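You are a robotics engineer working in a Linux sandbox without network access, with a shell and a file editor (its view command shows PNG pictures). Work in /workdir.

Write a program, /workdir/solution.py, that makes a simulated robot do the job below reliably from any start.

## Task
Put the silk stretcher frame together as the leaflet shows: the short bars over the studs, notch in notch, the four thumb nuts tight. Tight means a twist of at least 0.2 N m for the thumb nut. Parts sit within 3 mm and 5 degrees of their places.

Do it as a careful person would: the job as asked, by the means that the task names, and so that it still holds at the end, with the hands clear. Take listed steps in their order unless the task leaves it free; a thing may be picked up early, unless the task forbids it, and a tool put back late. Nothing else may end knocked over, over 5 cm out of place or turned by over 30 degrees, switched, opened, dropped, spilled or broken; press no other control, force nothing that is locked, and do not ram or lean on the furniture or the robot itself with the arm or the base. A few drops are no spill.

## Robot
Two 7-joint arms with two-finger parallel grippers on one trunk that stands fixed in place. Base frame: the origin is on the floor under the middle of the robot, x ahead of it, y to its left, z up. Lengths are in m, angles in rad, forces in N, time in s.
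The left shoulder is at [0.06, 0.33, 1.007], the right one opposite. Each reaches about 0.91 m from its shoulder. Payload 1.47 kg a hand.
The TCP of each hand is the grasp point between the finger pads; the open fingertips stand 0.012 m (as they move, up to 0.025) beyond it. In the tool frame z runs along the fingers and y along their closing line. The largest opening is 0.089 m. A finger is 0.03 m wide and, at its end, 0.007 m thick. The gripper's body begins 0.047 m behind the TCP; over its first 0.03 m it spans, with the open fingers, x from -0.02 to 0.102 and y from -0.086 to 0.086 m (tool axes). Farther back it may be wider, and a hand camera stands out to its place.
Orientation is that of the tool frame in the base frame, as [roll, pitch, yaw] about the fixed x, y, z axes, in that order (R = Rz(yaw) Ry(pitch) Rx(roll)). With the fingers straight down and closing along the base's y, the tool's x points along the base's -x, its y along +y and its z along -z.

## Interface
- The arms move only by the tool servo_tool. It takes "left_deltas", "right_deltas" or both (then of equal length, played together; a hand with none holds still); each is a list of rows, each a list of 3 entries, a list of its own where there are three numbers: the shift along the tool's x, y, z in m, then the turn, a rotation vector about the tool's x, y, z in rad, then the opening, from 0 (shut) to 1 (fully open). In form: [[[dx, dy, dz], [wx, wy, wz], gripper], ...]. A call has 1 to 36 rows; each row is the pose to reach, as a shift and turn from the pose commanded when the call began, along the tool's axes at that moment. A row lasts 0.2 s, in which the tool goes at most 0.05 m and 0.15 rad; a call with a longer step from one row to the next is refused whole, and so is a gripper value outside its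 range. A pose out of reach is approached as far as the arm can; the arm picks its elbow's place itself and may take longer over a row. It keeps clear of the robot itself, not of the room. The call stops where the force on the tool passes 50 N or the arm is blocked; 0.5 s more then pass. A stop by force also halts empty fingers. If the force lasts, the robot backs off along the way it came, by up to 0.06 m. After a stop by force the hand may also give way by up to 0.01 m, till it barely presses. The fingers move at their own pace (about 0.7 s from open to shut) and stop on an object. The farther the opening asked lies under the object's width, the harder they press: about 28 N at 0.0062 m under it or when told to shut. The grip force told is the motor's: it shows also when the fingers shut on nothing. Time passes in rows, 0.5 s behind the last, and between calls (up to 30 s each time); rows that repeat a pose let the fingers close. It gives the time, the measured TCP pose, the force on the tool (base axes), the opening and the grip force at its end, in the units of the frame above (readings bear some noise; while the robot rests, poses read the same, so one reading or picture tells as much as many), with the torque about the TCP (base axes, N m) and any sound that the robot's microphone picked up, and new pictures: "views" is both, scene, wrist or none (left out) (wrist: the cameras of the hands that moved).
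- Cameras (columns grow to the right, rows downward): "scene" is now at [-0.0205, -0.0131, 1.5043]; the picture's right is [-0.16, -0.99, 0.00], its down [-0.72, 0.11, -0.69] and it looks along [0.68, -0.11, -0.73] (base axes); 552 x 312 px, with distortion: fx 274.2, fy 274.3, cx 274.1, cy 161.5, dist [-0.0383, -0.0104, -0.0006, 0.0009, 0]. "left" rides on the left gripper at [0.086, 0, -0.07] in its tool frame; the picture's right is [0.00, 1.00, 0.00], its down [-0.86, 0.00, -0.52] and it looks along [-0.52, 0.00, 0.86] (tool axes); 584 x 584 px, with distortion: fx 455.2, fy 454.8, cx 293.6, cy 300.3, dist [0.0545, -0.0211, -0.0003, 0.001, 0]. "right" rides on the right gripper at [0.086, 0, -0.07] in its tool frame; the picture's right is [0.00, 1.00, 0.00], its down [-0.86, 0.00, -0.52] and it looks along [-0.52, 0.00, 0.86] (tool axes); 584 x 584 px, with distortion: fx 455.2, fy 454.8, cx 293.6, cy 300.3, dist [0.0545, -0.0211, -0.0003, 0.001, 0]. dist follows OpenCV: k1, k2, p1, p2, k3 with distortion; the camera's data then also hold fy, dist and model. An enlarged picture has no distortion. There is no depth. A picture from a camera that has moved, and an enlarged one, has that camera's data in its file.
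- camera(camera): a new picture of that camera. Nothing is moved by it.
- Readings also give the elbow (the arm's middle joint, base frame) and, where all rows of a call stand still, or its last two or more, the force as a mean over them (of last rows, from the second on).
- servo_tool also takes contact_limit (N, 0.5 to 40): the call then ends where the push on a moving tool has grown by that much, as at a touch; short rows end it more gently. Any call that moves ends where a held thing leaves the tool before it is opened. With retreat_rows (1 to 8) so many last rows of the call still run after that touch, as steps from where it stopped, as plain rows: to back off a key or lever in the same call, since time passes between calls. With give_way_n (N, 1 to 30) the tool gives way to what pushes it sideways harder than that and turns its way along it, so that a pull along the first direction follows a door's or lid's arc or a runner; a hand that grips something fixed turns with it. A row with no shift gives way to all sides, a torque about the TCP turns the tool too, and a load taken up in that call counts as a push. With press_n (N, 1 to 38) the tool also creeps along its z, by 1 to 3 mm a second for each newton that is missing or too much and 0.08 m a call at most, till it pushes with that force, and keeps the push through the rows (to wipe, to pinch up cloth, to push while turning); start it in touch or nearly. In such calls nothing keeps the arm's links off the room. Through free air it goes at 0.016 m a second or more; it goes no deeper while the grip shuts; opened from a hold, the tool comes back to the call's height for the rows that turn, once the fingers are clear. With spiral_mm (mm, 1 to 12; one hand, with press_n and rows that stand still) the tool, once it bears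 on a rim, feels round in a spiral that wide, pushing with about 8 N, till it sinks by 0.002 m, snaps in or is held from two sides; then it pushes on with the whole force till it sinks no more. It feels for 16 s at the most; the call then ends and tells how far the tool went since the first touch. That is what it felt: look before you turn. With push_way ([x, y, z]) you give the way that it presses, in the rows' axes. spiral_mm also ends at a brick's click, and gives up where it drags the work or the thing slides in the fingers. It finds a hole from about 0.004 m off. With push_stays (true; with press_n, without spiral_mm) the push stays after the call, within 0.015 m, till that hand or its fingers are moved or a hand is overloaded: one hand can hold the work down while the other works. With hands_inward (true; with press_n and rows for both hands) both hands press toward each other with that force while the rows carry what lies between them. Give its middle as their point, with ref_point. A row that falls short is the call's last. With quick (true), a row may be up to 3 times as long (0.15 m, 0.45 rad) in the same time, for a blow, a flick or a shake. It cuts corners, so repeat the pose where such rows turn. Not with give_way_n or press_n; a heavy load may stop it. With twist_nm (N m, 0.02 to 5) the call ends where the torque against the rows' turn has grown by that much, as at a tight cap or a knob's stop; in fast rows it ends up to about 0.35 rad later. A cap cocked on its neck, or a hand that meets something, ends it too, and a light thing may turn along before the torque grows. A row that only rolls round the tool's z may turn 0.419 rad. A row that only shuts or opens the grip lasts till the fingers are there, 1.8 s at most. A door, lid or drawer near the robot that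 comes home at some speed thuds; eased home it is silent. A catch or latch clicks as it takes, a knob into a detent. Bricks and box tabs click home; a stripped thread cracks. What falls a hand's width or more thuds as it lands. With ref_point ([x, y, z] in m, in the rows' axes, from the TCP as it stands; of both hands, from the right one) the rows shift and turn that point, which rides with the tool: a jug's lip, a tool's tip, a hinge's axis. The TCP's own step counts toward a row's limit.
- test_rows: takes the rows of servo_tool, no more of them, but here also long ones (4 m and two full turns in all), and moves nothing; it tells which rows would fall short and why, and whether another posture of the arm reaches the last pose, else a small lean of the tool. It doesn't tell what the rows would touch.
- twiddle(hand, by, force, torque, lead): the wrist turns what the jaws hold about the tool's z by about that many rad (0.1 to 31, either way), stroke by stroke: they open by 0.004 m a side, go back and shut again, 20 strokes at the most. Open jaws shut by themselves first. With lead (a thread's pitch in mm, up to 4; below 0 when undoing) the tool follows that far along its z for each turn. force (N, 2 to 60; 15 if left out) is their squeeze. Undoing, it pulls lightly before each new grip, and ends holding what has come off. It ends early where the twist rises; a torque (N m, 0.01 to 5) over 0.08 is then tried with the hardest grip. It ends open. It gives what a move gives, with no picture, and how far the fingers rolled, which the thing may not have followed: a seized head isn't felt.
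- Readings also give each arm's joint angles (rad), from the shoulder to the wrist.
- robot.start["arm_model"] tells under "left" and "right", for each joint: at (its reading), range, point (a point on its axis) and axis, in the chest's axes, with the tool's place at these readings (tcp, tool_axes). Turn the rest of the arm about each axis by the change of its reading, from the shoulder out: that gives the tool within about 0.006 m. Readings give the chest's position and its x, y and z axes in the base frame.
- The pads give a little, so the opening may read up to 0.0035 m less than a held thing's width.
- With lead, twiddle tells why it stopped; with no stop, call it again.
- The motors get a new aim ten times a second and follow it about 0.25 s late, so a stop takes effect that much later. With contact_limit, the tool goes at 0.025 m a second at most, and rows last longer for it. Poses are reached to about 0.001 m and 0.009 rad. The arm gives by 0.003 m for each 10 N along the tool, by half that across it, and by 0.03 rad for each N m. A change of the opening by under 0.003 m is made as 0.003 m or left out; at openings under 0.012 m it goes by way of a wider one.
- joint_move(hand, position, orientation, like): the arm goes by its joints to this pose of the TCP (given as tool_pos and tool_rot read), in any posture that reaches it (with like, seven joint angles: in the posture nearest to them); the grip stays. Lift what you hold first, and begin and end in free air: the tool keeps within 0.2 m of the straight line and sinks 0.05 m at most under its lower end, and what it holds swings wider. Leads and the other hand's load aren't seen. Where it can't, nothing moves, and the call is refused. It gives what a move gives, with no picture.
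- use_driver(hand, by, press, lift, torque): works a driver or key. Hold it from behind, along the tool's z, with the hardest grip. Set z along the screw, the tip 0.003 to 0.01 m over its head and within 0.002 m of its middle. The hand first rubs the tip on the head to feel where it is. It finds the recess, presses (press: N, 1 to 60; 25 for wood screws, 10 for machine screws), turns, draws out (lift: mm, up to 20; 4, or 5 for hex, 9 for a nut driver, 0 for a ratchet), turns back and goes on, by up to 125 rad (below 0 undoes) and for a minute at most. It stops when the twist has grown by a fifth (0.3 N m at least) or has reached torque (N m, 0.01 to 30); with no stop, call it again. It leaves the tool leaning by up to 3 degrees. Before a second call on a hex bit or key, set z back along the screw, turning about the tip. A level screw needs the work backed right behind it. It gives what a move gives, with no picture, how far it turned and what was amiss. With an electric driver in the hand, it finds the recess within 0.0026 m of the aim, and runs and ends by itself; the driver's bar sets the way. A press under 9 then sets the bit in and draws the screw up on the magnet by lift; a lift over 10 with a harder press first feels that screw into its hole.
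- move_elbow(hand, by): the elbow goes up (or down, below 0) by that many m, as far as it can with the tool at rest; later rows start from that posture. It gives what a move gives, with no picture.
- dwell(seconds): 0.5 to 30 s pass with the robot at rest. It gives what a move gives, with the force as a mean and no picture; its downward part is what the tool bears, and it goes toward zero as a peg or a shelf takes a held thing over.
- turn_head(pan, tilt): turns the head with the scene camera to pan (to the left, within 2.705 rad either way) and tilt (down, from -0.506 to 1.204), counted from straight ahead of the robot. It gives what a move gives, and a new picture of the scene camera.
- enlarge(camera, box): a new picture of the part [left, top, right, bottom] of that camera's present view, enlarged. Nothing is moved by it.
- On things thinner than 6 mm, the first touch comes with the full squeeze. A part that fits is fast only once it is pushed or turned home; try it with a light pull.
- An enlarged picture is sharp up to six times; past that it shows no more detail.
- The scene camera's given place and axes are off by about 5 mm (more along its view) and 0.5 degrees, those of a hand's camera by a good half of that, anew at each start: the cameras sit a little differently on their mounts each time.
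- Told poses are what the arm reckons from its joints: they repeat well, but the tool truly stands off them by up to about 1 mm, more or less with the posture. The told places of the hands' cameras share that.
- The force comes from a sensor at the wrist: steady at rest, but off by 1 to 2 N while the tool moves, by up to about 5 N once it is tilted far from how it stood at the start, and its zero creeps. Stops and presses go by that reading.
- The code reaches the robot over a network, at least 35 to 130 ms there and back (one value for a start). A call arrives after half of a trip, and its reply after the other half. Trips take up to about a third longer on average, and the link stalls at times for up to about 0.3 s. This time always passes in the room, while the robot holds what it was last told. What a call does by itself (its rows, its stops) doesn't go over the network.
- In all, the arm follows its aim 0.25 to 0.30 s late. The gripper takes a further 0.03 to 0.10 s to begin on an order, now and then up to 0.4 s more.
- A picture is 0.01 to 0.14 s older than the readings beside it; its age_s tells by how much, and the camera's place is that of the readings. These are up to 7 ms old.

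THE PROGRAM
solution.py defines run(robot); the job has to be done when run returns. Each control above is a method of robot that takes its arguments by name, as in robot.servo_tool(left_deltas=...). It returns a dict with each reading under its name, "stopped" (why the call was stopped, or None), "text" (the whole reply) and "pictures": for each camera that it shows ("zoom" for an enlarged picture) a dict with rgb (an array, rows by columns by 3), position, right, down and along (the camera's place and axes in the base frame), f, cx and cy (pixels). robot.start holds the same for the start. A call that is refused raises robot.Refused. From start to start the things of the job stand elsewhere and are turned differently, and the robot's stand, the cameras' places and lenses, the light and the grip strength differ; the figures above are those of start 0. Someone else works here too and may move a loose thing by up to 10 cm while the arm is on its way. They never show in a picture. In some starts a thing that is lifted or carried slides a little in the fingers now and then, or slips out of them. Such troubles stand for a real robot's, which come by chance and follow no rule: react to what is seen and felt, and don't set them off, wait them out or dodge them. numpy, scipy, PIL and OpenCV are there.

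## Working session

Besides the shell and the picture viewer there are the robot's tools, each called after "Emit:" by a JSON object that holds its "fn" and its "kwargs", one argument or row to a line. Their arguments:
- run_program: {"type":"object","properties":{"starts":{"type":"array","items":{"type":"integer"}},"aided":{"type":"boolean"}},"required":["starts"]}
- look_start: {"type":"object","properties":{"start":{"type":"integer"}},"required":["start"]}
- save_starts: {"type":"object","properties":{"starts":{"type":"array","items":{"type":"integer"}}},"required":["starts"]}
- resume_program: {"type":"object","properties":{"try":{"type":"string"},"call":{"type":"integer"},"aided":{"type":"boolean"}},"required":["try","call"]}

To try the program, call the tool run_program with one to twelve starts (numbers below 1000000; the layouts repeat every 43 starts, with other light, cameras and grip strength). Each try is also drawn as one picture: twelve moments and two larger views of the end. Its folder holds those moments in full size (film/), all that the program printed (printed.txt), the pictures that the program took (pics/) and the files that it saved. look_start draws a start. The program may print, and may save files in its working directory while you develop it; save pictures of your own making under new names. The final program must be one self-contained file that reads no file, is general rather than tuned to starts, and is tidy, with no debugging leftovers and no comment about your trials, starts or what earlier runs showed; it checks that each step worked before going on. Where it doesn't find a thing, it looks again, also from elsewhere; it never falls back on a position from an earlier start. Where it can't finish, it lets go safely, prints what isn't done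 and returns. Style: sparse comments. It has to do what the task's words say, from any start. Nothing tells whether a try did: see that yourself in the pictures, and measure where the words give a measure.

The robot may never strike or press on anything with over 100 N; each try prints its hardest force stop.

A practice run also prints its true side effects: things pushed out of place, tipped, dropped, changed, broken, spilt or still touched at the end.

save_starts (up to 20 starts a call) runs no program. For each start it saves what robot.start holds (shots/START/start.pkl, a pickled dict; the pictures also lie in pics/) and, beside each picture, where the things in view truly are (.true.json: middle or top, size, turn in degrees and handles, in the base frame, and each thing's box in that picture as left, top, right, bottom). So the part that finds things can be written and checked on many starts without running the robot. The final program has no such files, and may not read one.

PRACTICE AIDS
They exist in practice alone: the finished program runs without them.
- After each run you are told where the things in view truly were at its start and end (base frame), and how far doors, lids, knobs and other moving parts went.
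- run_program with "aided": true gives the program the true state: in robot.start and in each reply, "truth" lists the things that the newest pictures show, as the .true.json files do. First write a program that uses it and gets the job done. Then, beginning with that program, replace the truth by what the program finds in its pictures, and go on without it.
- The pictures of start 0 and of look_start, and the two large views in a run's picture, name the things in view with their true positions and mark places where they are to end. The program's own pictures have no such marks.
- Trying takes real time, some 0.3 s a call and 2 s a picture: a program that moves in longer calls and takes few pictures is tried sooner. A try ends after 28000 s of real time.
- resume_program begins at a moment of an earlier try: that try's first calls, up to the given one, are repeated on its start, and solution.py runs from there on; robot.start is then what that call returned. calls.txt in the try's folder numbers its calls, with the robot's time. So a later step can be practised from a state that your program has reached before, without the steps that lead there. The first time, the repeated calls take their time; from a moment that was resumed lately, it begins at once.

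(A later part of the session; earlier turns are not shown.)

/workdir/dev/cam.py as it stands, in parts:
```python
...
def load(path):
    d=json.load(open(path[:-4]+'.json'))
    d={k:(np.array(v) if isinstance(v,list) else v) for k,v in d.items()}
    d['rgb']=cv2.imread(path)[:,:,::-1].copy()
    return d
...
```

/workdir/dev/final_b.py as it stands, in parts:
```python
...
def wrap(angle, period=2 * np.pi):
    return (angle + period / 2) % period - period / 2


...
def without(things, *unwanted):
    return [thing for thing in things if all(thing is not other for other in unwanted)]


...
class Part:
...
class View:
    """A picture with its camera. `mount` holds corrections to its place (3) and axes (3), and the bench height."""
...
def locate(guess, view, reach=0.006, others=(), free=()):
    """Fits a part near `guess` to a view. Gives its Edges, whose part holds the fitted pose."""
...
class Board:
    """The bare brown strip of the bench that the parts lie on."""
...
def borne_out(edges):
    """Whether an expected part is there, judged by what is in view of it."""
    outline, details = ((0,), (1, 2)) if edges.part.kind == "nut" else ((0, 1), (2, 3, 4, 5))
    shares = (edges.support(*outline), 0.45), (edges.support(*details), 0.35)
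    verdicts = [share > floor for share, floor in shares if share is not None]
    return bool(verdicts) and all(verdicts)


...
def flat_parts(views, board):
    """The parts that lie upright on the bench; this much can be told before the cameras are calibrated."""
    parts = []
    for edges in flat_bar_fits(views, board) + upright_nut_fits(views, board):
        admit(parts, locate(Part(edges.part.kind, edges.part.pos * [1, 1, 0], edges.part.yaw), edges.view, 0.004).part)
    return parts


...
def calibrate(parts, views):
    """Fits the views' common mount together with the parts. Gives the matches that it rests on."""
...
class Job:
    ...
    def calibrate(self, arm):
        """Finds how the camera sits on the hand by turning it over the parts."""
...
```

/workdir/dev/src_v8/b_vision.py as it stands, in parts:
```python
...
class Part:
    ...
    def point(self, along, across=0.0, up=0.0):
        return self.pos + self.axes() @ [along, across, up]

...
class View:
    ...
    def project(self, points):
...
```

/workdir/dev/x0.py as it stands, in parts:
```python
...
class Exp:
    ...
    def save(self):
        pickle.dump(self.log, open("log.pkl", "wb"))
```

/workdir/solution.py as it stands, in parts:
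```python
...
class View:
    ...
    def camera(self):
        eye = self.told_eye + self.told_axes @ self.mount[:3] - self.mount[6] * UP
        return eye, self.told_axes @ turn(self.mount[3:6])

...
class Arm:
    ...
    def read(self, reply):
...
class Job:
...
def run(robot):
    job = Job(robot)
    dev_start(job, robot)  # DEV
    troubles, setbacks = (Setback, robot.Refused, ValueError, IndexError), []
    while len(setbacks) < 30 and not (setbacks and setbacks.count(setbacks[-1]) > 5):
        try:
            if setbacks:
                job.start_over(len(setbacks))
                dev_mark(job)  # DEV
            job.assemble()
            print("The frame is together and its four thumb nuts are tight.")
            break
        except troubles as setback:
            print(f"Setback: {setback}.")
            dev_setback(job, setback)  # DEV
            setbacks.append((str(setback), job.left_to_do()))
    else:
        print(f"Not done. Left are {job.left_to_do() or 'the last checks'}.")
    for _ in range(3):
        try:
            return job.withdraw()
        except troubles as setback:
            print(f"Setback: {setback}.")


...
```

Emit:
{"fn": "resume_program", "kwargs": {
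  "try": "048_start5056",
  "call": 409
}}

```text
start 5056: the program crashed; ended at 903 s after 1 calls; force stops 0; side effects: none; picture: runs/049_start5056/film.png
truly, at the start (base frame, m): long frame bar middle [0.563, -0.152, 0.914], turned -93.0 degrees; long frame bar middle [0.49, -0.101, 0.914], turned -99.0 degrees; short frame bar middle [0.423, 0.196, 0.909], turned -79.0 degrees; short frame bar middle [0.507, -0.34, 0.909], turned 5.0 degrees; thumb nut middle [0.416, -0.005, 0.907], turned 100.0 degrees; thumb nut middle [0.476, -0.421, 0.907], turned -11.0 degrees; thumb nut middle [0.594, 0.194, 0.907], turned -129.0 degrees; thumb nut middle [0.391, -0.173, 0.907], turned -115.0 degrees; frame leaflet middle [0.749, -0.2, 1.02], turned -90.0 degrees
truly, at the end (base frame, m): long frame bar middle [0.393, 0.18, 0.914], turned -90.0 degrees; long frame bar middle [0.523, 0.183, 0.914], turned -90.0 degrees; short frame bar middle [0.458, 0.297, 0.909], turned 1.0 degrees; short frame bar middle [0.458, 0.067, 0.909], turned 1.0 degrees; thumb nut middle [0.394, 0.295, 0.925], turned -142.0 degrees; thumb nut middle [0.523, 0.068, 0.925], turned 122.0 degrees; thumb nut middle [0.523, 0.298, 0.925], turned 96.0 degrees; thumb nut middle [0.393, 0.065, 0.925], turned -18.0 degrees
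  return _methods._mean(a, axis=axis, dtype=dtype,
  ret = ret.dtype.type(ret / rcount)
Traceback (most recent call last):
  File "solution.py", line 2046, in run
    job.survey()
    ~~~~~~~~~~^^
  File "solution.py", line 1281, in survey
    views += self.tour(stations)
             ~~~~~~~~~^^^^^^^^^^
  File "solution.py", line 1273, in tour
    self.travel(arm, pos, arm.yaw_for(pos, arm.side * wrist))
    ~~~~~~~~~~~^^^^^^^^^^^^^^^^^^^^^^^^^^^^^^^^^^^^^^^^^^^^^^
  File "solution.py", line 1252, in travel
    self.route(arm, pos + self.sidestep, yaw, lean)
    ~~~~~~~~~~^^^^^^^^^^^^^^^^^^^^^^^^^^^^^^^^^^^^^
  File "solution.py", line 1238, in route
    if arm.gets_to(*poses, step=step) and (is_retry or not arm.is_twisted()):
       ~~~~~~~~~~~^^^^^^^^^^^^^^^^^^^
  File "solution.py", line 852, in gets_to
    if self.follow(poses, step):
       ~~~~~~~~~~~^^^^^^^^^^^^^
  File "solution.py", line 833, in follow
    count = int(np.ceil(max(np.linalg.norm(gap[:3]) / step, np.linalg.norm(gap[3:]) / 0.125, 1e-6)))
ValueError: cannot convert float NaN to integer
```

```bash
cd /workdir; python - <<'EOF'
s=open('solution.py').read()
i=s.rindex('    job = Job(robot)\n')
s=s[:i]+'''    robot.start["pictures"] = {name: robot.camera(camera=name)["pictures"][name] for name in ("left", "right", "scene")}
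'''+s[i:]
open('solution.py','w').write(s)
EOF
```

```text
(no output)
```

Emit:
{"fn": "resume_program", "kwargs": {
  "try": "048_start5056",
  "call": 409
}}

```text
start 5056: the program crashed; ended at 966 s after 34 calls; force stops 0; side effects: none; picture: runs/050_start5056/film.png
truly, at the start (base frame, m): long frame bar middle [0.563, -0.152, 0.914], turned -93.0 degrees; long frame bar middle [0.49, -0.101, 0.914], turned -99.0 degrees; short frame bar middle [0.423, 0.196, 0.909], turned -79.0 degrees; short frame bar middle [0.507, -0.34, 0.909], turned 5.0 degrees; thumb nut middle [0.416, -0.005, 0.907], turned 100.0 degrees; thumb nut middle [0.476, -0.421, 0.907], turned -11.0 degrees; thumb nut middle [0.594, 0.194, 0.907], turned -129.0 degrees; thumb nut middle [0.391, -0.173, 0.907], turned -115.0 degrees; frame leaflet middle [0.749, -0.2, 1.02], turned -90.0 degrees
truly, at the end (base frame, m): long frame bar middle [0.393, 0.18, 0.914], turned -90.0 degrees; long frame bar middle [0.523, 0.183, 0.914], turned -90.0 degrees; short frame bar middle [0.458, 0.297, 0.909], turned 1.0 degrees; short frame bar middle [0.458, 0.067, 0.909], turned 1.0 degrees; thumb nut middle [0.394, 0.295, 0.925], turned -142.0 degrees; thumb nut middle [0.523, 0.068, 0.925], turned 122.0 degrees; thumb nut middle [0.523, 0.298, 0.925], turned 96.0 degrees; thumb nut middle [0.393, 0.065, 0.925], turned -18.0 degrees; frame leaflet middle [0.749, -0.2, 1.02], turned -90.0 degrees
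Traceback (most recent call last):
  File "solution.py", line 2047, in run
    job.survey()
    ~~~~~~~~~~^^
  File "solution.py", line 1283, in survey
    self.get_bearings(views)
    ~~~~~~~~~~~~~~~~~^^^^^^^
  File "solution.py", line 1333, in get_bearings
    self.calibrate(arm)
    ~~~~~~~~~~~~~~^^^^^
  File "solution.py", line 1353, in calibrate
    raise Setback(f"the {arm.name} camera could not be calibrated")
<run_path>.Setback: the left camera could not be calibrated
```

```bash
cd /workdir; sed -n '/^def calibrate/,/^def /p;/^def locate/,/^def /p;/^def adjust/,/^def /p;/^class View/,/^class /p' src/b_vision.py; ls runs/050_start5056; cat runs/050_start5056/notes.txt | cut -c1-200; ls runs/048_start5056/pics | tail -24 | tr '\n' ' '
```

```text
class View:
    """A picture with its camera. `mount` holds corrections to its place (3) and axes (3), and the bench height."""

    def __init__(self, picture, mount):
        self.told_eye = np.array(picture["position"], float)
        self.told_axes = Rotation.from_matrix(np.column_stack([picture[k] for k in ("right", "down", "along")])).as_matrix()
        self.focal = np.array([picture["f"], picture.get("fy", picture["f"])])
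        self.centre = np.array([picture["cx"], picture["cy"]])
        self.dist = np.array(picture.get("dist", np.zeros(5)), float)
        self.mount = mount
        rgb = cv2.GaussianBlur(np.asarray(picture["rgb"], np.float32), (0, 0), 0.7)
        red, green, blue = np.moveaxis(rgb, -1, 0)
        brown = (red > 1.08 * green) & (green > 1.05 * blue) & (green > 50) & (green < 1.75 * blue)
        if brown.mean() > 0.02:
            rgb *= BOARD_COLOUR / np.median(rgb[brown & (green <= np.percentile(green[brown], 80))], axis=0)
        red, green, blue = np.moveaxis(rgb, -1, 0)
        warm = 600 * (red - blue) / (red + green + blue + 30)
        self.layers = np.dstack([(red + green) / 2, 1.5 * (green - blue), warm, np.minimum(warm, 60)])
        black = ((rgb.max(-1) < 95) & (red - blue < 16)).astype(np.uint8)
        labels, _ = ndimage.label(cv2.morphologyEx(black, cv2.MORPH_OPEN, np.ones((5, 5))))
        fingers = np.isin(labels, np.setdiff1d(labels[-1], [0]))
        self.clear = 1 - cv2.dilate(fingers.astype(np.float32), np.ones((11, 11)))

    def camera(self):
        eye = self.told_eye + self.told_axes @ self.mount[:3] - self.mount[6] * UP
        return eye, self.told_axes @ turn(self.mount[3:6])

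    def project(self, points):
        eye, axes = self.camera()
        local = (points - eye) @ axes
        depth = np.maximum(local[..., 2], 1e-3)
        x, y = local[..., 0] / depth, local[..., 1] / depth
        k1, k2, p1, p2, k3 = self.dist
        r2 = np.minimum(x * x + y * y, 2.0)
        gain = 1 + r2 * (k1 + r2 * (k2 + r2 * k3))
        bent = np.stack([x * gain + 2 * p1 * x * y + p2 * (r2 + 2 * x * x),
                         y * gain + p1 * (r2 + 2 * y * y) + 2 * p2 * x * y], -1)
        return bent * self.focal + self.centre

    def sees(self, points, others=()):
        """Which points lie in the picture, behind neither a finger nor one of the other parts."""
        seen = sample(self.clear, self.project(points)) > 0.99
        for other in others:
            top = other.heights()[1]
            for level in (top, top - 0.007, top - 0.014):
                seen &= (points[..., 2] > level + 0.003) | (other.distance(self.at_level(points, level)) > 0.002)
        return seen

    def at_level(self, points, level):
        """Where the lines of sight through the points meet this level."""
        eye = self.camera()[0]
        return eye + (points - eye) * (level - eye[2]) / (points[..., 2:] - eye[2])


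def sample(image, pixels):
    """Bilinear samples at an array of (column, row); zero outside the image."""
    flat = np.clip(pixels, -10, 1e4).astype(np.float32).reshape(-1, pixels.shape[-2], 2)
    return cv2.remap(image, flat, None, cv2.INTER_LINEAR).reshape(pixels.shape[:-1] + image.shape[2:])


def edge_rows(points, darker, group, layers=(LIGHT, WOOD), tangent=None, slack=0.0):
    """Rows of: a point on an edge, the way from bright to dark, the tangent, its slack, the layers that show it, its group."""
    darker = np.broadcast_to(darker, points.shape)
    tangent = np.cross(UP, darker) if tangent is None else np.broadcast_to(tangent, points.shape)
    return np.c_[points, darker, tangent, np.broadcast_to(slack, len(points)), np.tile([*layers, group], (len(points), 1))]


def flank_outline(kind, sign):
    """Edge rows of a bar's side face, the lower edge first. Groups: two long edges, two ends, two notches."""
    top, across = HEIGHT[kind], sign * (HALF_WIDTH - EDGE_ROUNDING)
    xs = np.arange(0.004 - HALF_LENGTH[kind], HALF_LENGTH[kind] - 0.002, 0.003)
    outside = np.abs(np.abs(xs) - JOINT_AT[kind]) - HALF_NOTCH
    for group, way in enumerate((-1, 1)):
        cut = (outside < 0) & ((kind == "long") == (way > 0))
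        points = np.c_[xs, np.full(len(xs), across), np.where(cut, top / 2, group * top)]
        rows = edge_rows(points, way * UP, group, tangent=heading(0.0))
        rows[cut, -1] = 4 + (xs[cut] < 0)
        yield rows[np.abs(outside) > 0.002]
        notch_foot = top / 2 * (kind == "long")
        for x, darker, low, high in ((HALF_LENGTH[kind], 1, 0.0, top), (JOINT_AT[kind] - HALF_NOTCH, 1, notch_foot, notch_foot + top / 2),
                                     (JOINT_AT[kind] + HALF_NOTCH, -1, notch_foot, notch_foot + top / 2)):
            wall = np.linspace([way * x, across, low + 0.0015], [way * x, across, high - 0.0015], 8)
            yield edge_rows(wall, way * darker * heading(0.0), 2 + group, tangent=UP)


def bar_outline(kind, eye, up):
    """Edge rows of a bar's lit faces, in its own frame, as are `eye` and `up`. Groups: two sides, two ends, two joints."""
    def line(start, end, darker, group, count):
        points = np.linspace([*start, top], [*end, top], count)
        # Of a side face that looks narrow, the upper or the lower edge may show.
        strip = (eye - points) @ darker * top / max(eye[2], 0.03)
        is_narrow = (strip > 0) & (strip < 0.02 * np.linalg.norm(eye - points, axis=1))
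        points[is_narrow, 2] = top / 2
        return edge_rows(points, darker, group, slack=is_narrow * strip / 2)

    if abs(up[1]) > 0.85:
        yield from flank_outline(kind, np.sign(up[1]))
        return
    top, half = HEIGHT[kind], HALF_WIDTH - EDGE_ROUNDING
    for group, sign in enumerate((1, -1)):
        ahead, aside = np.array([sign, 0, 0]), np.array([0, sign, 0])
        end = sign * (HALF_LENGTH[kind] - EDGE_ROUNDING)
        if up @ aside > 0.12 and eye @ aside > half:
            lower = next(flank_outline(kind, sign))
            lower[:, -1] = group
            yield lower
        else:
            yield line((-0.096, sign * half), (0.096, sign * half), aside, group, 49)
        yield line((end, -0.011), (end, 0.011), ahead, 2 + group, 12)
        if kind == "short":
            yield edge_rows(ring(HOLE_RADIUS, 20) + [sign * HOLE_AT, 0, top], -ring(1, 20), 4 + group, (LIGHT, LIGHT))
            continue
        for way in (1, -1):
            wall = sign * (STUD_AT - way * (HALF_NOTCH + EDGE_ROUNDING))
            yield edge_rows(np.linspace([wall, -0.011, top], [wall, 0.011, top], 8), way * ahead, 2 + group)
            yield line((sign * 0.133, way * half), (sign * 0.147, way * half), way * aside * sign, 2 + group, 6)
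        foot = STUD_AT * ahead
        away = np.arctan2(*(foot - eye)[1::-1])
        for flank in (heading(away + np.pi / 2), heading(away - np.pi / 2)):
            shank = foot + STUD_RADIUS * flank + np.outer(np.linspace(0.021, 0.026, 5), UP)
            yield edge_rows(shank, -flank, 4 + group, (WARM, LIGHT), UP + heading(away))
        cap = np.array([heading(away + angle) for angle in np.linspace(-1.1, 1.1, 9)])
        yield edge_rows(foot + STUD_RADIUS * cap + (STUD_TOP - 0.001) * UP, -cap, 4 + group, (WARM, LIGHT))


def nut_outline(eye, tilt):
    """Edge rows of a nut seen from `eye`, in the nut's frame. Groups: rim, bore, collar."""
    def silhouette(points, tangent, outward, group):
        """Those of the points that the nut's other step neither hides nor backs."""
        radius, low, high = steps[not group]
        ahead = (np.linspace(low, high, 8)[:, None, None] - points[:, 2:]) / (sight[2] + 1e-9)
        bare = apart(points + ahead * sight, (0, 0)).min(0) > radius + 0.0008
        normal = np.cross(np.broadcast_to(tangent, points.shape), sight)
        normal *= np.sign((normal * outward).sum(1, keepdims=True)) / (np.linalg.norm(normal, axis=1, keepdims=True) + 1e-9)
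        return edge_rows(points, normal, group, (BRASS, BRASS), tangent)[bare]

    top, radial = HEIGHT["nut"], ring(1, 48)
    steps = (NUT_RADIUS, COLLAR_HEIGHT, top), (COLLAR_RADIUS, 0.0, COLLAR_HEIGHT - 0.001)
    sight = (eye - top / 2 * UP) / np.linalg.norm(eye - top / 2 * UP)
    near = radial @ sight > 0
    if abs(sight[2]) > 0.3:
        bore = ring(NUT_BORE, 20) + top * UP if sight[2] > 0 else ring(COLLAR_BORE, 20) + 0.0007 * UP
        yield edge_rows(bore, -ring(1, 20), 1, (BRASS, LIGHT))
    if tilt < 0.3:
        yield edge_rows(NUT_RADIUS * radial + top * UP, radial, 0, (BRASS, LIGHT))
    elif tilt > np.pi - 0.3:
        yield edge_rows(NUT_RADIUS * radial + COLLAR_HEIGHT * UP, radial, 0, (BRASS, LIGHT))
        yield edge_rows(COLLAR_RADIUS * radial, radial, 2, (BRASS, LIGHT))[radial @ sight > 0.12]
    else:
        for radius, level, facing, group in ((NUT_RADIUS, top, 1, 0), (NUT_RADIUS, COLLAR_HEIGHT, -1, 0), (COLLAR_RADIUS, 0.0, -1, 2)):
            outer = radial[near != (facing * sight[2] > 0)]
            yield silhouette(radius * outer + level * UP, np.cross(UP, outer), outer + facing * UP, group)
        for way in (1, -1):
            flank = heading(np.arctan2(sight[1], sight[0]) + way * np.pi / 2)
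            yield silhouette(NUT_RADIUS * flank + np.outer(np.linspace(0.006, 0.014, 5), UP), UP, flank, 0)


class Edges:
def adjust(matches, knobs, rounds=4):
    """Robust least squares. A knob is ([(array, index), ...], spread of its prior)."""
    def shift(slots, amount):
        for array, index in slots:
            array[index] += amount

    def residuals():
        return np.concatenate([m.misfit()[m.found] for m in matches])

    prior = np.array([spread for _, spread in knobs]) ** -2.0
    moved = np.zeros(len(knobs))
    for _ in range(rounds):
        base = residuals()
        if len(base) < 6:
            return
        columns = []
        for slots, _ in knobs:
            shift(slots, 1e-5)
            columns.append((residuals() - base) / 1e-5)
            shift(slots, -1e-5)
        slope = np.array(columns)
        weight = 1 / (1 + (base / max(1.5, 1.5 * np.median(np.abs(base)))) ** 2)
        step = -np.linalg.solve((slope * weight) @ slope.T + np.diag(prior), (slope * weight) @ base + prior * moved)
        moved += step
        for (slots, _), amount in zip(knobs, step):
            shift(slots, amount)


def search(part, view, others, along, across, swing=0.0):
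def locate(guess, view, reach=0.006, others=(), free=()):
    """Fits a part near `guess` to a view. Gives its Edges, whose part holds the fitted pose."""
    part = guess.copy()
    is_bar = part.kind != "nut"
    if reach:
        search(part, view, others, reach, reach, min(6 * reach, 0.06) * is_bar)
    knobs = [([(part.state, index)], 0.003 if index <= Z else 0.03) for index in (X, Y, *((YAW,) if is_bar else ()), *free)]
    for span in (0.002, 0.0012, 0.0008):
        edges = Edges(part, view, others).snap(span)
        adjust([edges], knobs, 2)
    if is_bar and edges.found[edges.group >= 2].sum() < 6:
        along = part.axes()[:, 0]
        part.state[:3] -= (part.pos - guess.pos) @ along * along
    return edges


class Grid:
    """The bench seen from above: rows run along x, columns along y."""
    STEP = 0.002
    xs, ys = np.arange(0.2, 0.9, STEP), np.arange(-0.75, 0.7, STEP)
    points = np.stack(np.meshgrid(xs, ys, indexing="ij"), -1)

    @classmethod
    def lookup(cls, field, points):
        cells = (np.asarray(points)[..., :2] - cls.points[0, 0]) / cls.STEP
        return ndimage.map_coordinates(field, np.moveaxis(cells, -1, 0), order=1, mode="nearest")

    @classmethod
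    def depth(cls, mask):
        """How far each cell lies inside the mask (below 0: outside)."""
        return (ndimage.distance_transform_edt(mask) - ndimage.distance_transform_edt(~mask)) * cls.STEP

    @classmethod
    def flatten(cls, view, level):
        """The view's layers on the plane at `level`, and how sharply each cell is seen (0 where it is not)."""
        points = np.dstack([cls.points, np.full(cls.points.shape[:2], level)])
        pixels = view.project(points)
        eye = view.camera()[0]
        sharpness = (eye[2] - level) / np.linalg.norm(points - eye, axis=-1) ** 3
        return sample(view.layers, pixels), sharpness * (sample(view.clear, pixels) > 0.99)

    @classmethod
    def mosaic(cls, views, level):
        layers, sharpness = zip(*[cls.flatten(view, level) for view in views])
        best = np.argmax(sharpness, axis=0)
        merged = np.take_along_axis(np.array(layers), best[None, ..., None], 0)[0]
        return merged * (np.max(sharpness, axis=0) > 0)[..., None]


class Board:
    """The bare brown strip of the bench that the parts lie on."""

    def __init__(self, views):
        votes = np.zeros((2,) + Grid.points.shape[:2])
        for view in views:
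            layers, sharpness = Grid.flatten(view, 0.0)
            votes += [sharpness * (layers[..., WARM] > 60) * (layers[..., LIGHT] > 40), sharpness]
        labels, count = ndimage.label(ndimage.binary_opening(votes[0] > 0.4 * votes[1], iterations=3))
        if not count:
            raise Setback("the bench is not in view")
        mask = ndimage.binary_fill_holes(labels == 1 + np.argmax(np.bincount(labels.ravel())[1:]))
        self.front = np.median(Grid.xs[np.argmax(mask, 0)[mask.any(0)]])
        right = np.percentile(Grid.ys[np.argmax(mask, 1)[mask.any(1)]], 30)
        behind = ~mask & (Grid.points[..., 0] > self.front + 0.2) & (Grid.points[..., 1] > right + 0.04)
        self.inside, self.free = Grid.depth(mask), -Grid.depth(behind)

    def margin(self, points):
        return Grid.lookup(self.inside, points).min(-1)

    def room(self, points):
        """Distance of the points from whatever stands behind the strip; the leaflet there leans back."""
        return Grid.lookup(self.free, points - points[..., 2:] * [0.3, 0.0, 0.0]).min(-1)


def peaks(score, floor, apart, limit):
def calibrate(parts, views):
    """Fits the views' common mount together with the parts. Gives the matches that it rests on."""
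    mount = views[0].mount
    matches, knobs = [], [([(mount, index)], spread) for index, spread in enumerate([0.004] * 3 + [0.01] * 3 + [0.02])]
    for part in parts:
        fits = [locate(part, view, 0.012, without(parts, part), (Z, PITCH)) for view in views]
        fits = [edges for edges in fits if credibility(edges) > 0.55]
        if fits:
            part.state[[X, Y]] = np.mean([edges.part.pos[:2] for edges in fits], axis=0)
            for edges in fits:
                edges.part = part
            matches += fits
            knobs += [([(part.state, index)], spread) for index, spread in ((X, 0.02), (Y, 0.02), (YAW, 0.1))]
    if matches:
        adjust(matches, knobs, 8)
        for span in (0.0012, 0.0008):
            matches = [Edges(edges.part, edges.view).snap(span) for edges in matches]
            adjust(matches, knobs, 3)
    return matches
calls.txt
film
film.png
notes.txt
pics
printed.txt
solution.py
v001.pkl
v001.png
v002.pkl
v002.png
v003.pkl
v003.png
v004.pkl
v004.png
v005.pkl
v005.png
v006.pkl
v006.png
v007.pkl
v007.png
v008.pkl
v008.png
v009.pkl
v009.png
v010.pkl
v010.png
v011.pkl
v011.png
v012.pkl
v012.png
v013.pkl
v013.png
v014.pkl
v014.png
 906.7 c2 pic v001
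 909.2 c4 pic v002
 918.8 c7 pic v003
 921.3 c9 pic v004
 927.0 c11 pic v005
 930.8 c13 pic v006
 933.9 c15 pic v007
 937.0 c17 pic v008
 940.8 c19 pic v009
 940.8 c19 calibrated right [ -1.01  -2.15  -0.52  -2.8    0.31   0.51 916.82] 5
 947.4 c21 elbow right -0.178 1.239 -> 1.275 [ 0.42 -0.81 -0.64  2.09 -0.45  1.74  2.04] [-0.16 -0.61 -0.34  2.12 -0.19  1.61  1.72] [ 0.3  -0.52  0.2 ] [ 0.3  0.2 -0.2] False
 951.9 c23 pic v010
 955.8 c25 pic v011
 958.8 c27 pic v012
 961.9 c29 pic v013
 965.8 c31 pic v014
 965.8 c31 calibrated left [  0.06  -0.43   5.69   2.86  -3.73   4.21 900.11] 1
353_left.json 353_left.png 359_right.json 359_right.png 362_right.json 362_right.png 404_right.json 404_right.png 407_right.json 407_right.png 411_right.json 411_right.png 445_right.json 445_right.png 451_left.json 451_left.png 453_left.json 453_left.png 455_left.json 455_left.png 458_right.json 458_right.png 460_right.json 460_right.png 
```

```bash
cd /workdir; ls runs/048_start5056/pics/*.png | sed 's/.*\///;s/.png//' | tr '\n' ' '; cat > dev/t23.py <<'EOF'
import json,glob,pickle,sys
exec(open('dev/final_b.py').read())
np.set_printoptions(precision=2,suppress=True)
from PIL import Image
d='runs/048_start5056/pics/'
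def pic(n):
    j=json.load(open(d+n+'.json')); j['rgb']=np.array(Image.open(d+n+'.png').convert('RGB')); return j
names=[f.split('/')[-1][:-4] for f in sorted(glob.glob(d+'*.png'))][3:]
mounts={s:np.r_[np.zeros(6),0.9] for s in('left','right')}
V_=lambda n:View(pic(n),mounts[n.split('_')[1]])
views=[V_(n) for n in names[:4]]
board=Board(views); parts=flat_parts(views,board)
for group in (names[4:9],names[9:14]):
    m=calibrate(parts,[V_(n) for n in group]); print(group,len(m),mounts[group[0].split('_')[1]]*1e3)
def model():
    return [Part('long',[.393,.180,0],np.pi/2),Part('long',[.523,.183,0],np.pi/2),Part('short',[.458,.297,0],0.017),Part('short',[.458,.067,0],0.017)]+[Part('nut',[x,y,.018]) for x,y in((.394,.295),(.523,.068),(.523,.298),(.393,.065))]
def rack(one,other):
    sq=one.yaw+wrap(other.yaw-one.yaw,np.pi)/2+np.pi/2
    return wrap(np.arctan2(*(one.pos-other.pos)[1::-1])-sq,np.pi)*1e3
def report(tag,v):
    P=model(); F=[locate(p,v,0.007,without(P,p)) for p in P]
    ok=[borne_out(e) for e in F]
    n=[e.part.pos for e in F[4:]]
    along=(n[0]-n[3])+(n[2]-n[1]); across=(n[2]-n[0])+(n[1]-n[3])
    print(tag,'bars %.1f'%rack(F[0].part,F[1].part) if all(ok[:2]) else '-', 'nuts %.1f'%(1e3*(np.arctan2(across[1],across[0])-np.arctan2(along[1],along[0])+np.pi/2)) if all(ok[4:]) else '-',[np.round(e.part.state[[0,1,3]]*1e3,1).tolist() for e in F[:2]],''.join('01'[bool(o)] for o in ok))
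for n in names[-5:]: report(n,V_(n))
for k in range(1,15):
    j=pickle.load(open(f'runs/050_start5056/v{k:03d}.pkl','rb')); j['rgb']=np.array(Image.open(f'runs/050_start5056/v{k:03d}.png').convert('RGB'))
    report(f'v{k} '+j['arm'],View(j,mounts[j['arm']]))
EOF
python dev/t23.py
```

```text
000_left 000_right 000_scene 004_right 006_right 010_left 013_left 015_left 018_left 020_left 023_left 025_left 031_right 033_right 036_right 038_right 041_right 047_left 052_left 057_left 069_right 074_right 078_right 089_left 092_left 096_left 100_left 114_left 116_left 120_right 122_right 126_left 128_left 131_left 133_left 137_left 141_left 150_left 152_left 156_left 159_left 166_left 169_left 173_right 177_right 180_right 187_right 193_left 197_left 202_left 210_left 214_right 218_right 221_right 231_right 236_left 240_left 243_left 252_left 255_right 259_right 263_right 271_right 275_left 279_right 284_left 287_left 318_left 322_left 325_left 348_left 353_left 359_right 362_right 404_right 407_right 411_right 445_right 451_left 453_left 455_left 458_right 460_right ['015_left', '018_left', '020_left', '023_left', '025_left'] 15 [ -0.54  -1.43   6.06  -2.11  -0.46   0.93 900.27]
['031_right', '033_right', '036_right', '038_right', '041_right'] 18 [ -0.58  -1.34   0.46  -1.82  -1.95  -0.44 899.61]
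451_left bars 20.9 nuts 20.3 [[393.6, 181.3, 1570.2], [523.1, 184.0, 1571.1]] 11111111
453_left bars 20.6 - [[394.7, 181.4, 1569.8], [524.2, 184.0, 1571.4]] 11101010
455_left bars 19.3 - [[394.2, 180.9, 1570.6], [523.6, 183.5, 1572.2]] 11110111
458_right - - [[393.0, 180.0, 1570.8], [523.0, 183.0, 1570.8]] 00000000
460_right bars 18.3 - [[393.5, 180.5, 1570.8], [523.9, 182.5, 1565.0]] 11010101
v1 left bars 21.1 - [[394.5, 181.2, 1569.8], [523.9, 183.9, 1571.3]] 11101010
v2 left bars 18.8 nuts 33.9 [[394.1, 181.0, 1570.9], [523.5, 183.6, 1572.2]] 11111111
v3 right - - [[393.0, 180.0, 1570.8], [523.0, 183.0, 1570.8]] 00000000
v4 right bars 22.7 - [[394.8, 180.2, 1562.8], [524.1, 182.3, 1565.3]] 11010101
v5 right bars 22.5 - [[394.5, 180.3, 1564.2], [524.0, 182.5, 1566.5]] 11010101
v6 right bars 21.5 - [[394.3, 180.4, 1565.3], [523.9, 182.6, 1567.1]] 11010101
v7 right bars 22.2 - [[394.1, 180.0, 1566.0], [523.5, 182.5, 1570.8]] 11110101
v8 right bars 21.5 - [[393.7, 180.3, 1566.5], [523.8, 182.4, 1564.3]] 11010101
v9 right bars 25.4 nuts 19.8 [[394.1, 181.1, 1566.1], [523.4, 184.2, 1571.8]] 11111111
v10 left bars 19.7 - [[394.1, 181.2, 1569.9], [523.3, 183.7, 1570.7]] 11010101
v11 left bars 18.5 - [[394.0, 181.5, 1571.0], [523.3, 183.9, 1572.0]] 11110111
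v12 left bars 19.9 - [[393.7, 180.8, 1571.9], [523.5, 183.5, 1571.4]] 11010101
v13 left bars 19.3 - [[393.7, 181.1, 1571.4], [523.3, 183.7, 1571.8]] 11010101
v14 left bars 21.1 - [[394.4, 181.3, 1567.6], [523.2, 183.8, 1571.3]] 11010101
```

```bash
cd /workdir; cat >> dev/t23.py <<'EOF'
print('--- scatter on the last inspection')
rng=np.random.default_rng(0); v=V_('451_left'); out=[]
for t in range(12):
    P=model()
    for p in P: p.state[:2]+=rng.normal(0,0.001,2); p.state[3]+=rng.normal(0,0.006)+np.pi*rng.integers(2)
    for p in P[:4]: p.state[:]=locate(p,v,0.007,without(P,p)).part.state
    out.append(rack(*P[:2]))
print(np.round(out,1))
for n in ('275_left','279_right','284_left','287_left','318_left','322_left','325_left','348_left','353_left','359_right','362_right','404_right','407_right','411_right','445_right'):
    v=V_(n); P=model()
    for p in P[4:]: p.state[2]=0.0235 if int(n[:3])<300 else 0.018
    F=[locate(p,v,0.009,without(P,p)) for p in P]
    print(n,'%.1f'%rack(F[0].part,F[1].part),[np.round(e.part.state[[0,1,3]]*1e3,1).tolist() if borne_out(e) else '-' for e in F[:4]],[np.round(e.part.state[[0,1]]*1e3,1).tolist() if borne_out(e) else '-' for e in F[4:]])
EOF
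python dev/t23.py | sed -n '/--- scatter/,$p'; sed -n 240,262p runs/048_start5056/calls.txt | tr '\n' ';'
```

```text
--- scatter on the last inspection
[21.6 21.5  7.6 23.  13.6 22.  24.3  9.1 20.8 22.3 21.5  6.3]
275_left 28.5 [[393.3, 181.4, 1570.2], [523.5, 185.0, 1569.1], [458.8, 297.9, 21.3], [458.5, 68.3, 23.0]] [[393.5, 296.4], [523.3, 69.7], [523.8, 299.4], [393.2, 66.4]]
279_right 25.1 [[394.1, 180.8, 1565.4], [524.3, 183.4, 1565.9], '-', [458.0, 67.2, 19.3]] ['-', [523.6, 68.4], '-', [393.3, 65.6]]
284_left 10.8 [[393.8, 181.7, 1569.4], '-', [459.2, 298.5, 24.3], '-'] [[394.0, 297.0], '-', '-', '-']
287_left 12.7 [[394.1, 181.5, 1568.4], '-', [459.6, 298.1, 22.1], '-'] [[394.3, 296.5], '-', '-', '-']
318_left 7.1 [[393.7, 181.4, 1567.9], [522.6, 183.0, 1584.4], [458.8, 297.9, 23.0], '-'] [[393.9, 296.4], '-', '-', '-']
322_left 30.5 ['-', [523.7, 183.9, 1569.9], [458.5, 297.8, 24.4], '-'] ['-', '-', [524.2, 303.5], '-']
325_left 31.9 [[394.5, 180.0, 1572.7], [524.1, 184.2, 1570.0], [458.9, 298.1, 24.5], '-'] ['-', '-', '-', '-']
348_left 32.6 [[394.3, 180.0, 1571.4], [523.7, 184.3, 1570.8], [458.8, 298.1, 24.2], '-'] ['-', '-', [523.7, 299.3], '-']
353_left 18.7 [[394.2, 181.4, 1570.4], [523.6, 184.0, 1572.9], [458.0, 298.0, 22.9], '-'] [[393.9, 296.6], '-', [523.4, 299.2], '-']
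359_right 23.5 [[393.9, 180.3, 1565.4], '-', '-', [454.4, 66.4, 19.4]] ['-', '-', '-', [390.3, 67.7]]
362_right 28.9 [[394.3, 180.3, 1565.0], [524.4, 183.0, 1559.5], '-', [458.8, 66.2, 21.0]] ['-', [532.6, 65.2], '-', [396.8, 62.2]]
404_right 28.8 [[394.2, 180.1, 1565.4], [524.1, 183.0, 1563.6], '-', [458.2, 66.1, 20.4]] ['-', [533.2, 65.0], '-', [393.9, 64.9]]
407_right 16.4 [[393.9, 181.0, 1566.7], [524.0, 182.7, 1567.4], '-', [458.5, 66.6, 20.9]] ['-', '-', '-', [393.3, 65.7]]
411_right 20.5 ['-', [524.0, 182.4, 1567.1], '-', [458.5, 66.1, 21.2]] ['-', [526.4, 64.0], '-', '-']
445_right 21.5 ['-', [524.0, 182.5, 1566.2], '-', [458.4, 66.3, 20.0]] ['-', [523.7, 67.3], '-', '-']
240 444.3 s servo_tool;241 446.8 s servo_tool;242 448.4 s servo_tool;243 454.1 s servo_tool;244 454.2 s camera;245 459.4 s servo_tool;246 460.6 s servo_tool;247 460.8 s camera;248 463.7 s servo_tool;249 473.6 s servo_tool;250 483.4 s servo_tool;251 493.7 s servo_tool;252 504.0 s servo_tool;253 513.8 s servo_tool;254 524.3 s servo_tool;255 526.2 s servo_tool;256 527.3 s servo_tool;257 530.0 s servo_tool;258 531.0 s servo_tool;259 531.9 s servo_tool;260 532.8 s servo_tool;261 533.6 s servo_tool;262 534.5 s servo_tool;
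```

```bash
cd /workdir; sed -n '/^class Edges/,/^def adjust/p;/^def search/,/^def locate/p;/^def borne_out/,/^def /p' src/b_vision.py; cat >> dev/t23.py <<'EOF'
print('--- modes')
rng=np.random.default_rng(0); v=V_('451_left'); img=cv2.resize(pic('451_left')['rgb'],None,fx=2,fy=2,interpolation=cv2.INTER_CUBIC)
for t in range(12):
    P=model()
    for p in P: p.state[:2]+=rng.normal(0,0.001,2); p.state[3]+=rng.normal(0,0.006)+np.pi*rng.integers(2)
    F=[]
    for p in P[:4]: F.append(locate(p,v,0.007,without(P,p))); p.state[:]=F[-1].part.state
    print('%.1f'%rack(*P[:2]),[(np.round(e.part.state[[0,1,3]]*1e3,1).tolist(), int(e.found[e.group>=2].sum()), int((e.group>=2).sum())) for e in F[:2]])
    if t in(0,2):
        for e in F[:2]:
            c=np.array([e.part.point(a*0.15,b*0.014,0.018) for a,b in((1,1),(1,-1),(-1,-1),(-1,1))])
            cv2.polylines(img,[np.int32((v.project(c)*2+0.5)*16)],True,(255,0,0) if t else (0,255,0),1,cv2.LINE_AA,4)
Image.fromarray(img).save('dev/m.png')
EOF
python dev/t23.py | sed -n '/--- modes/,$p'
```

```text
class Edges:
    """The visible edge points of a part in one view, and where the picture shows them."""

    def __init__(self, part, view, others=()):
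        self.part, self.view = part, view
        axes = part.axes()
        eye = (view.camera()[0] - part.pos) @ axes
        rows = np.vstack(list(nut_outline(eye, part.tilt) if part.kind == "nut" else bar_outline(part.kind, eye, axes[2])))
        rows = rows[view.sees(part.pos + rows[:, :3] @ axes.T, others)]
        self.local, self.layers, self.group = rows[:, :3], rows[:, 10:12].astype(int), rows[:, 12].astype(int)
        points = part.pos + self.local @ axes.T
        self.pixels = view.project(points)
        darker, tangent = (view.project(points + 1e-4 * rows[:, k:k + 3] @ axes.T) - self.pixels for k in (3, 6))
        normal = tangent[:, ::-1] * [1, -1] / (np.linalg.norm(tangent, axis=1, keepdims=True) + 1e-12)
        self.scale = np.abs((darker * normal).sum(1)) / 1e-4 + 1e-6
        self.normal = normal * np.sign((darker * normal).sum(1))[:, None]
        self.found = self.in_view = np.zeros(len(rows), bool)
        self.sigma, self.slack = np.hypot(0.35, 0.00012 * self.scale), rows[:, 9] * self.scale

    def predicted(self):
        return self.view.project(self.part.pos + self.local @ self.part.axes().T)

    def drop(self, pixels, reach):
        """How much darker it gets across the edge at `pixels` (..., point, 2), over `reach` pixels each way."""
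        gap = self.normal * reach[:, None]
        fall = sample(self.view.layers, pixels - gap) - sample(self.view.layers, pixels + gap)
        index = np.arange(len(self.local))
        fall = np.maximum(fall[..., index, self.layers[:, 0]], fall[..., index, self.layers[:, 1]])
        return fall * (sample(self.view.clear, pixels) > 0.99)

    def snap(self, span):
        """Moves each point to the strongest edge within `span` metres."""
        if not len(self.local):
            return self
        steps = np.linspace(-1, 1, 25)
        reach = np.maximum(span * self.scale, 2.0) + self.slack
        offsets = steps[:, None] * reach
        window = self.pixels + offsets[..., None] * self.normal
        fall = self.drop(window, np.clip(0.0004 * self.scale, 1.0, 2.0))
        best = np.argmax(fall * (1 - 0.3 * steps[:, None] ** 2), axis=0)
        index = np.arange(len(best))
        peak = fall[best, index]
        weight = np.maximum(fall - 0.6 * peak, 0) * (np.abs(offsets - offsets[best, index]) < 2.5)
        shift = (weight * offsets).sum(0) / (weight.sum(0) + 1e-9)
        self.pixels = self.pixels + self.normal * (shift - np.clip(shift, -self.slack, self.slack))[:, None]
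        self.found = (peak > 7) & (best > 0) & (best < len(steps) - 1)
        self.in_view = self.found | (sample(self.view.clear, window) > 0.99).all(axis=0)
        return self

    def misfit(self):
        return ((self.predicted() - self.pixels) * self.normal).sum(1) / self.sigma

    def support(self, *groups):
        """Share of the visible points (of these groups) that the picture bears out; None if too few are in view."""
        chosen = self.in_view & np.isin(self.group, groups or self.group)
        if chosen.sum() < 8:
            return None
        return float((self.found & (np.abs(self.misfit()) < 3.0))[chosen].mean())


def adjust(matches, knobs, rounds=4):
def search(part, view, others, along, across, swing=0.0):
    """Moves the part to the best of a grid of poses, up to so far along it, across it and round."""
    edges = Edges(part, view, others)
    if len(edges.local) < 12:
        return
    moves = np.zeros((3, 6))
    moves[:2, :3], moves[2, YAW] = rot_z(part.yaw).T[:2], 1.0
    slopes = []
    for move in moves:
        part.state += 1e-5 * move
        slopes.append((edges.predicted() - edges.pixels) / 1e-5)
        part.state -= 1e-5 * move
    grid = np.array(list(itertools.product(*[np.arange(-round(half / step), round(half / step) + 1) * step
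                                             for half, step in ((along, 0.0012), (across, 0.0012), (swing, 0.012))])))
    fall = edges.drop(edges.pixels + np.tensordot(grid, np.array(slopes), 1), np.maximum(0.0011 * edges.scale, 1.3) + edges.slack)
    part.state += grid[np.argmax(np.clip(fall, -10, 45) @ np.where(edges.group < 2, 1.0, 2.0))] @ moves


def locate(guess, view, reach=0.006, others=(), free=()):
def borne_out(edges):
    """Whether an expected part is there, judged by what is in view of it."""
    outline, details = ((0,), (1, 2)) if edges.part.kind == "nut" else ((0, 1), (2, 3, 4, 5))
    shares = (edges.support(*outline), 0.45), (edges.support(*details), 0.35)
    verdicts = [share > floor for share, floor in shares if share is not None]
    return bool(verdicts) and all(verdicts)


def most_telling(part, views, others=()):
--- modes
21.6 [([393.5, 181.5, 1571.6], 50, 50), ([523.3, 184.4, 1570.0], 29, 30)]
21.5 [([393.6, 181.6, 4711.8], 50, 50), ([523.1, 184.3, 1571.3], 28, 29)]
7.6 [([393.6, 181.2, 4712.0], 42, 42), ([523.2, 182.1, 1570.9], 16, 16)]
23.0 [([393.6, 181.4, 1570.2], 43, 43), ([523.1, 184.3, 4712.3], 26, 27)]
13.6 [([393.6, 181.3, 1570.2], 41, 41), ([523.1, 183.1, 1571.6], 22, 22)]
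22.0 [([393.6, 181.5, 4712.0], 47, 47), ([523.2, 184.4, 1571.1], 31, 32)]
24.3 [([393.6, 181.2, 1569.9], 44, 44), ([523.1, 184.4, 4713.4], 31, 32)]
9.1 [([393.6, 181.3, 1570.2], 42, 42), ([523.2, 182.4, 4712.9], 18, 18)]
20.8 [([393.6, 181.6, 4711.8], 49, 49), ([523.1, 184.2, 4711.8], 28, 29)]
22.3 [([393.6, 181.4, 4711.8], 41, 41), ([523.2, 184.2, 4711.6], 22, 22)]
21.5 [([393.6, 181.2, 4711.8], 43, 43), ([523.1, 184.0, 4714.2], 22, 23)]
6.3 [([393.6, 181.4, 4711.8], 43, 43), ([523.1, 182.2, 1572.0], 18, 18)]
```

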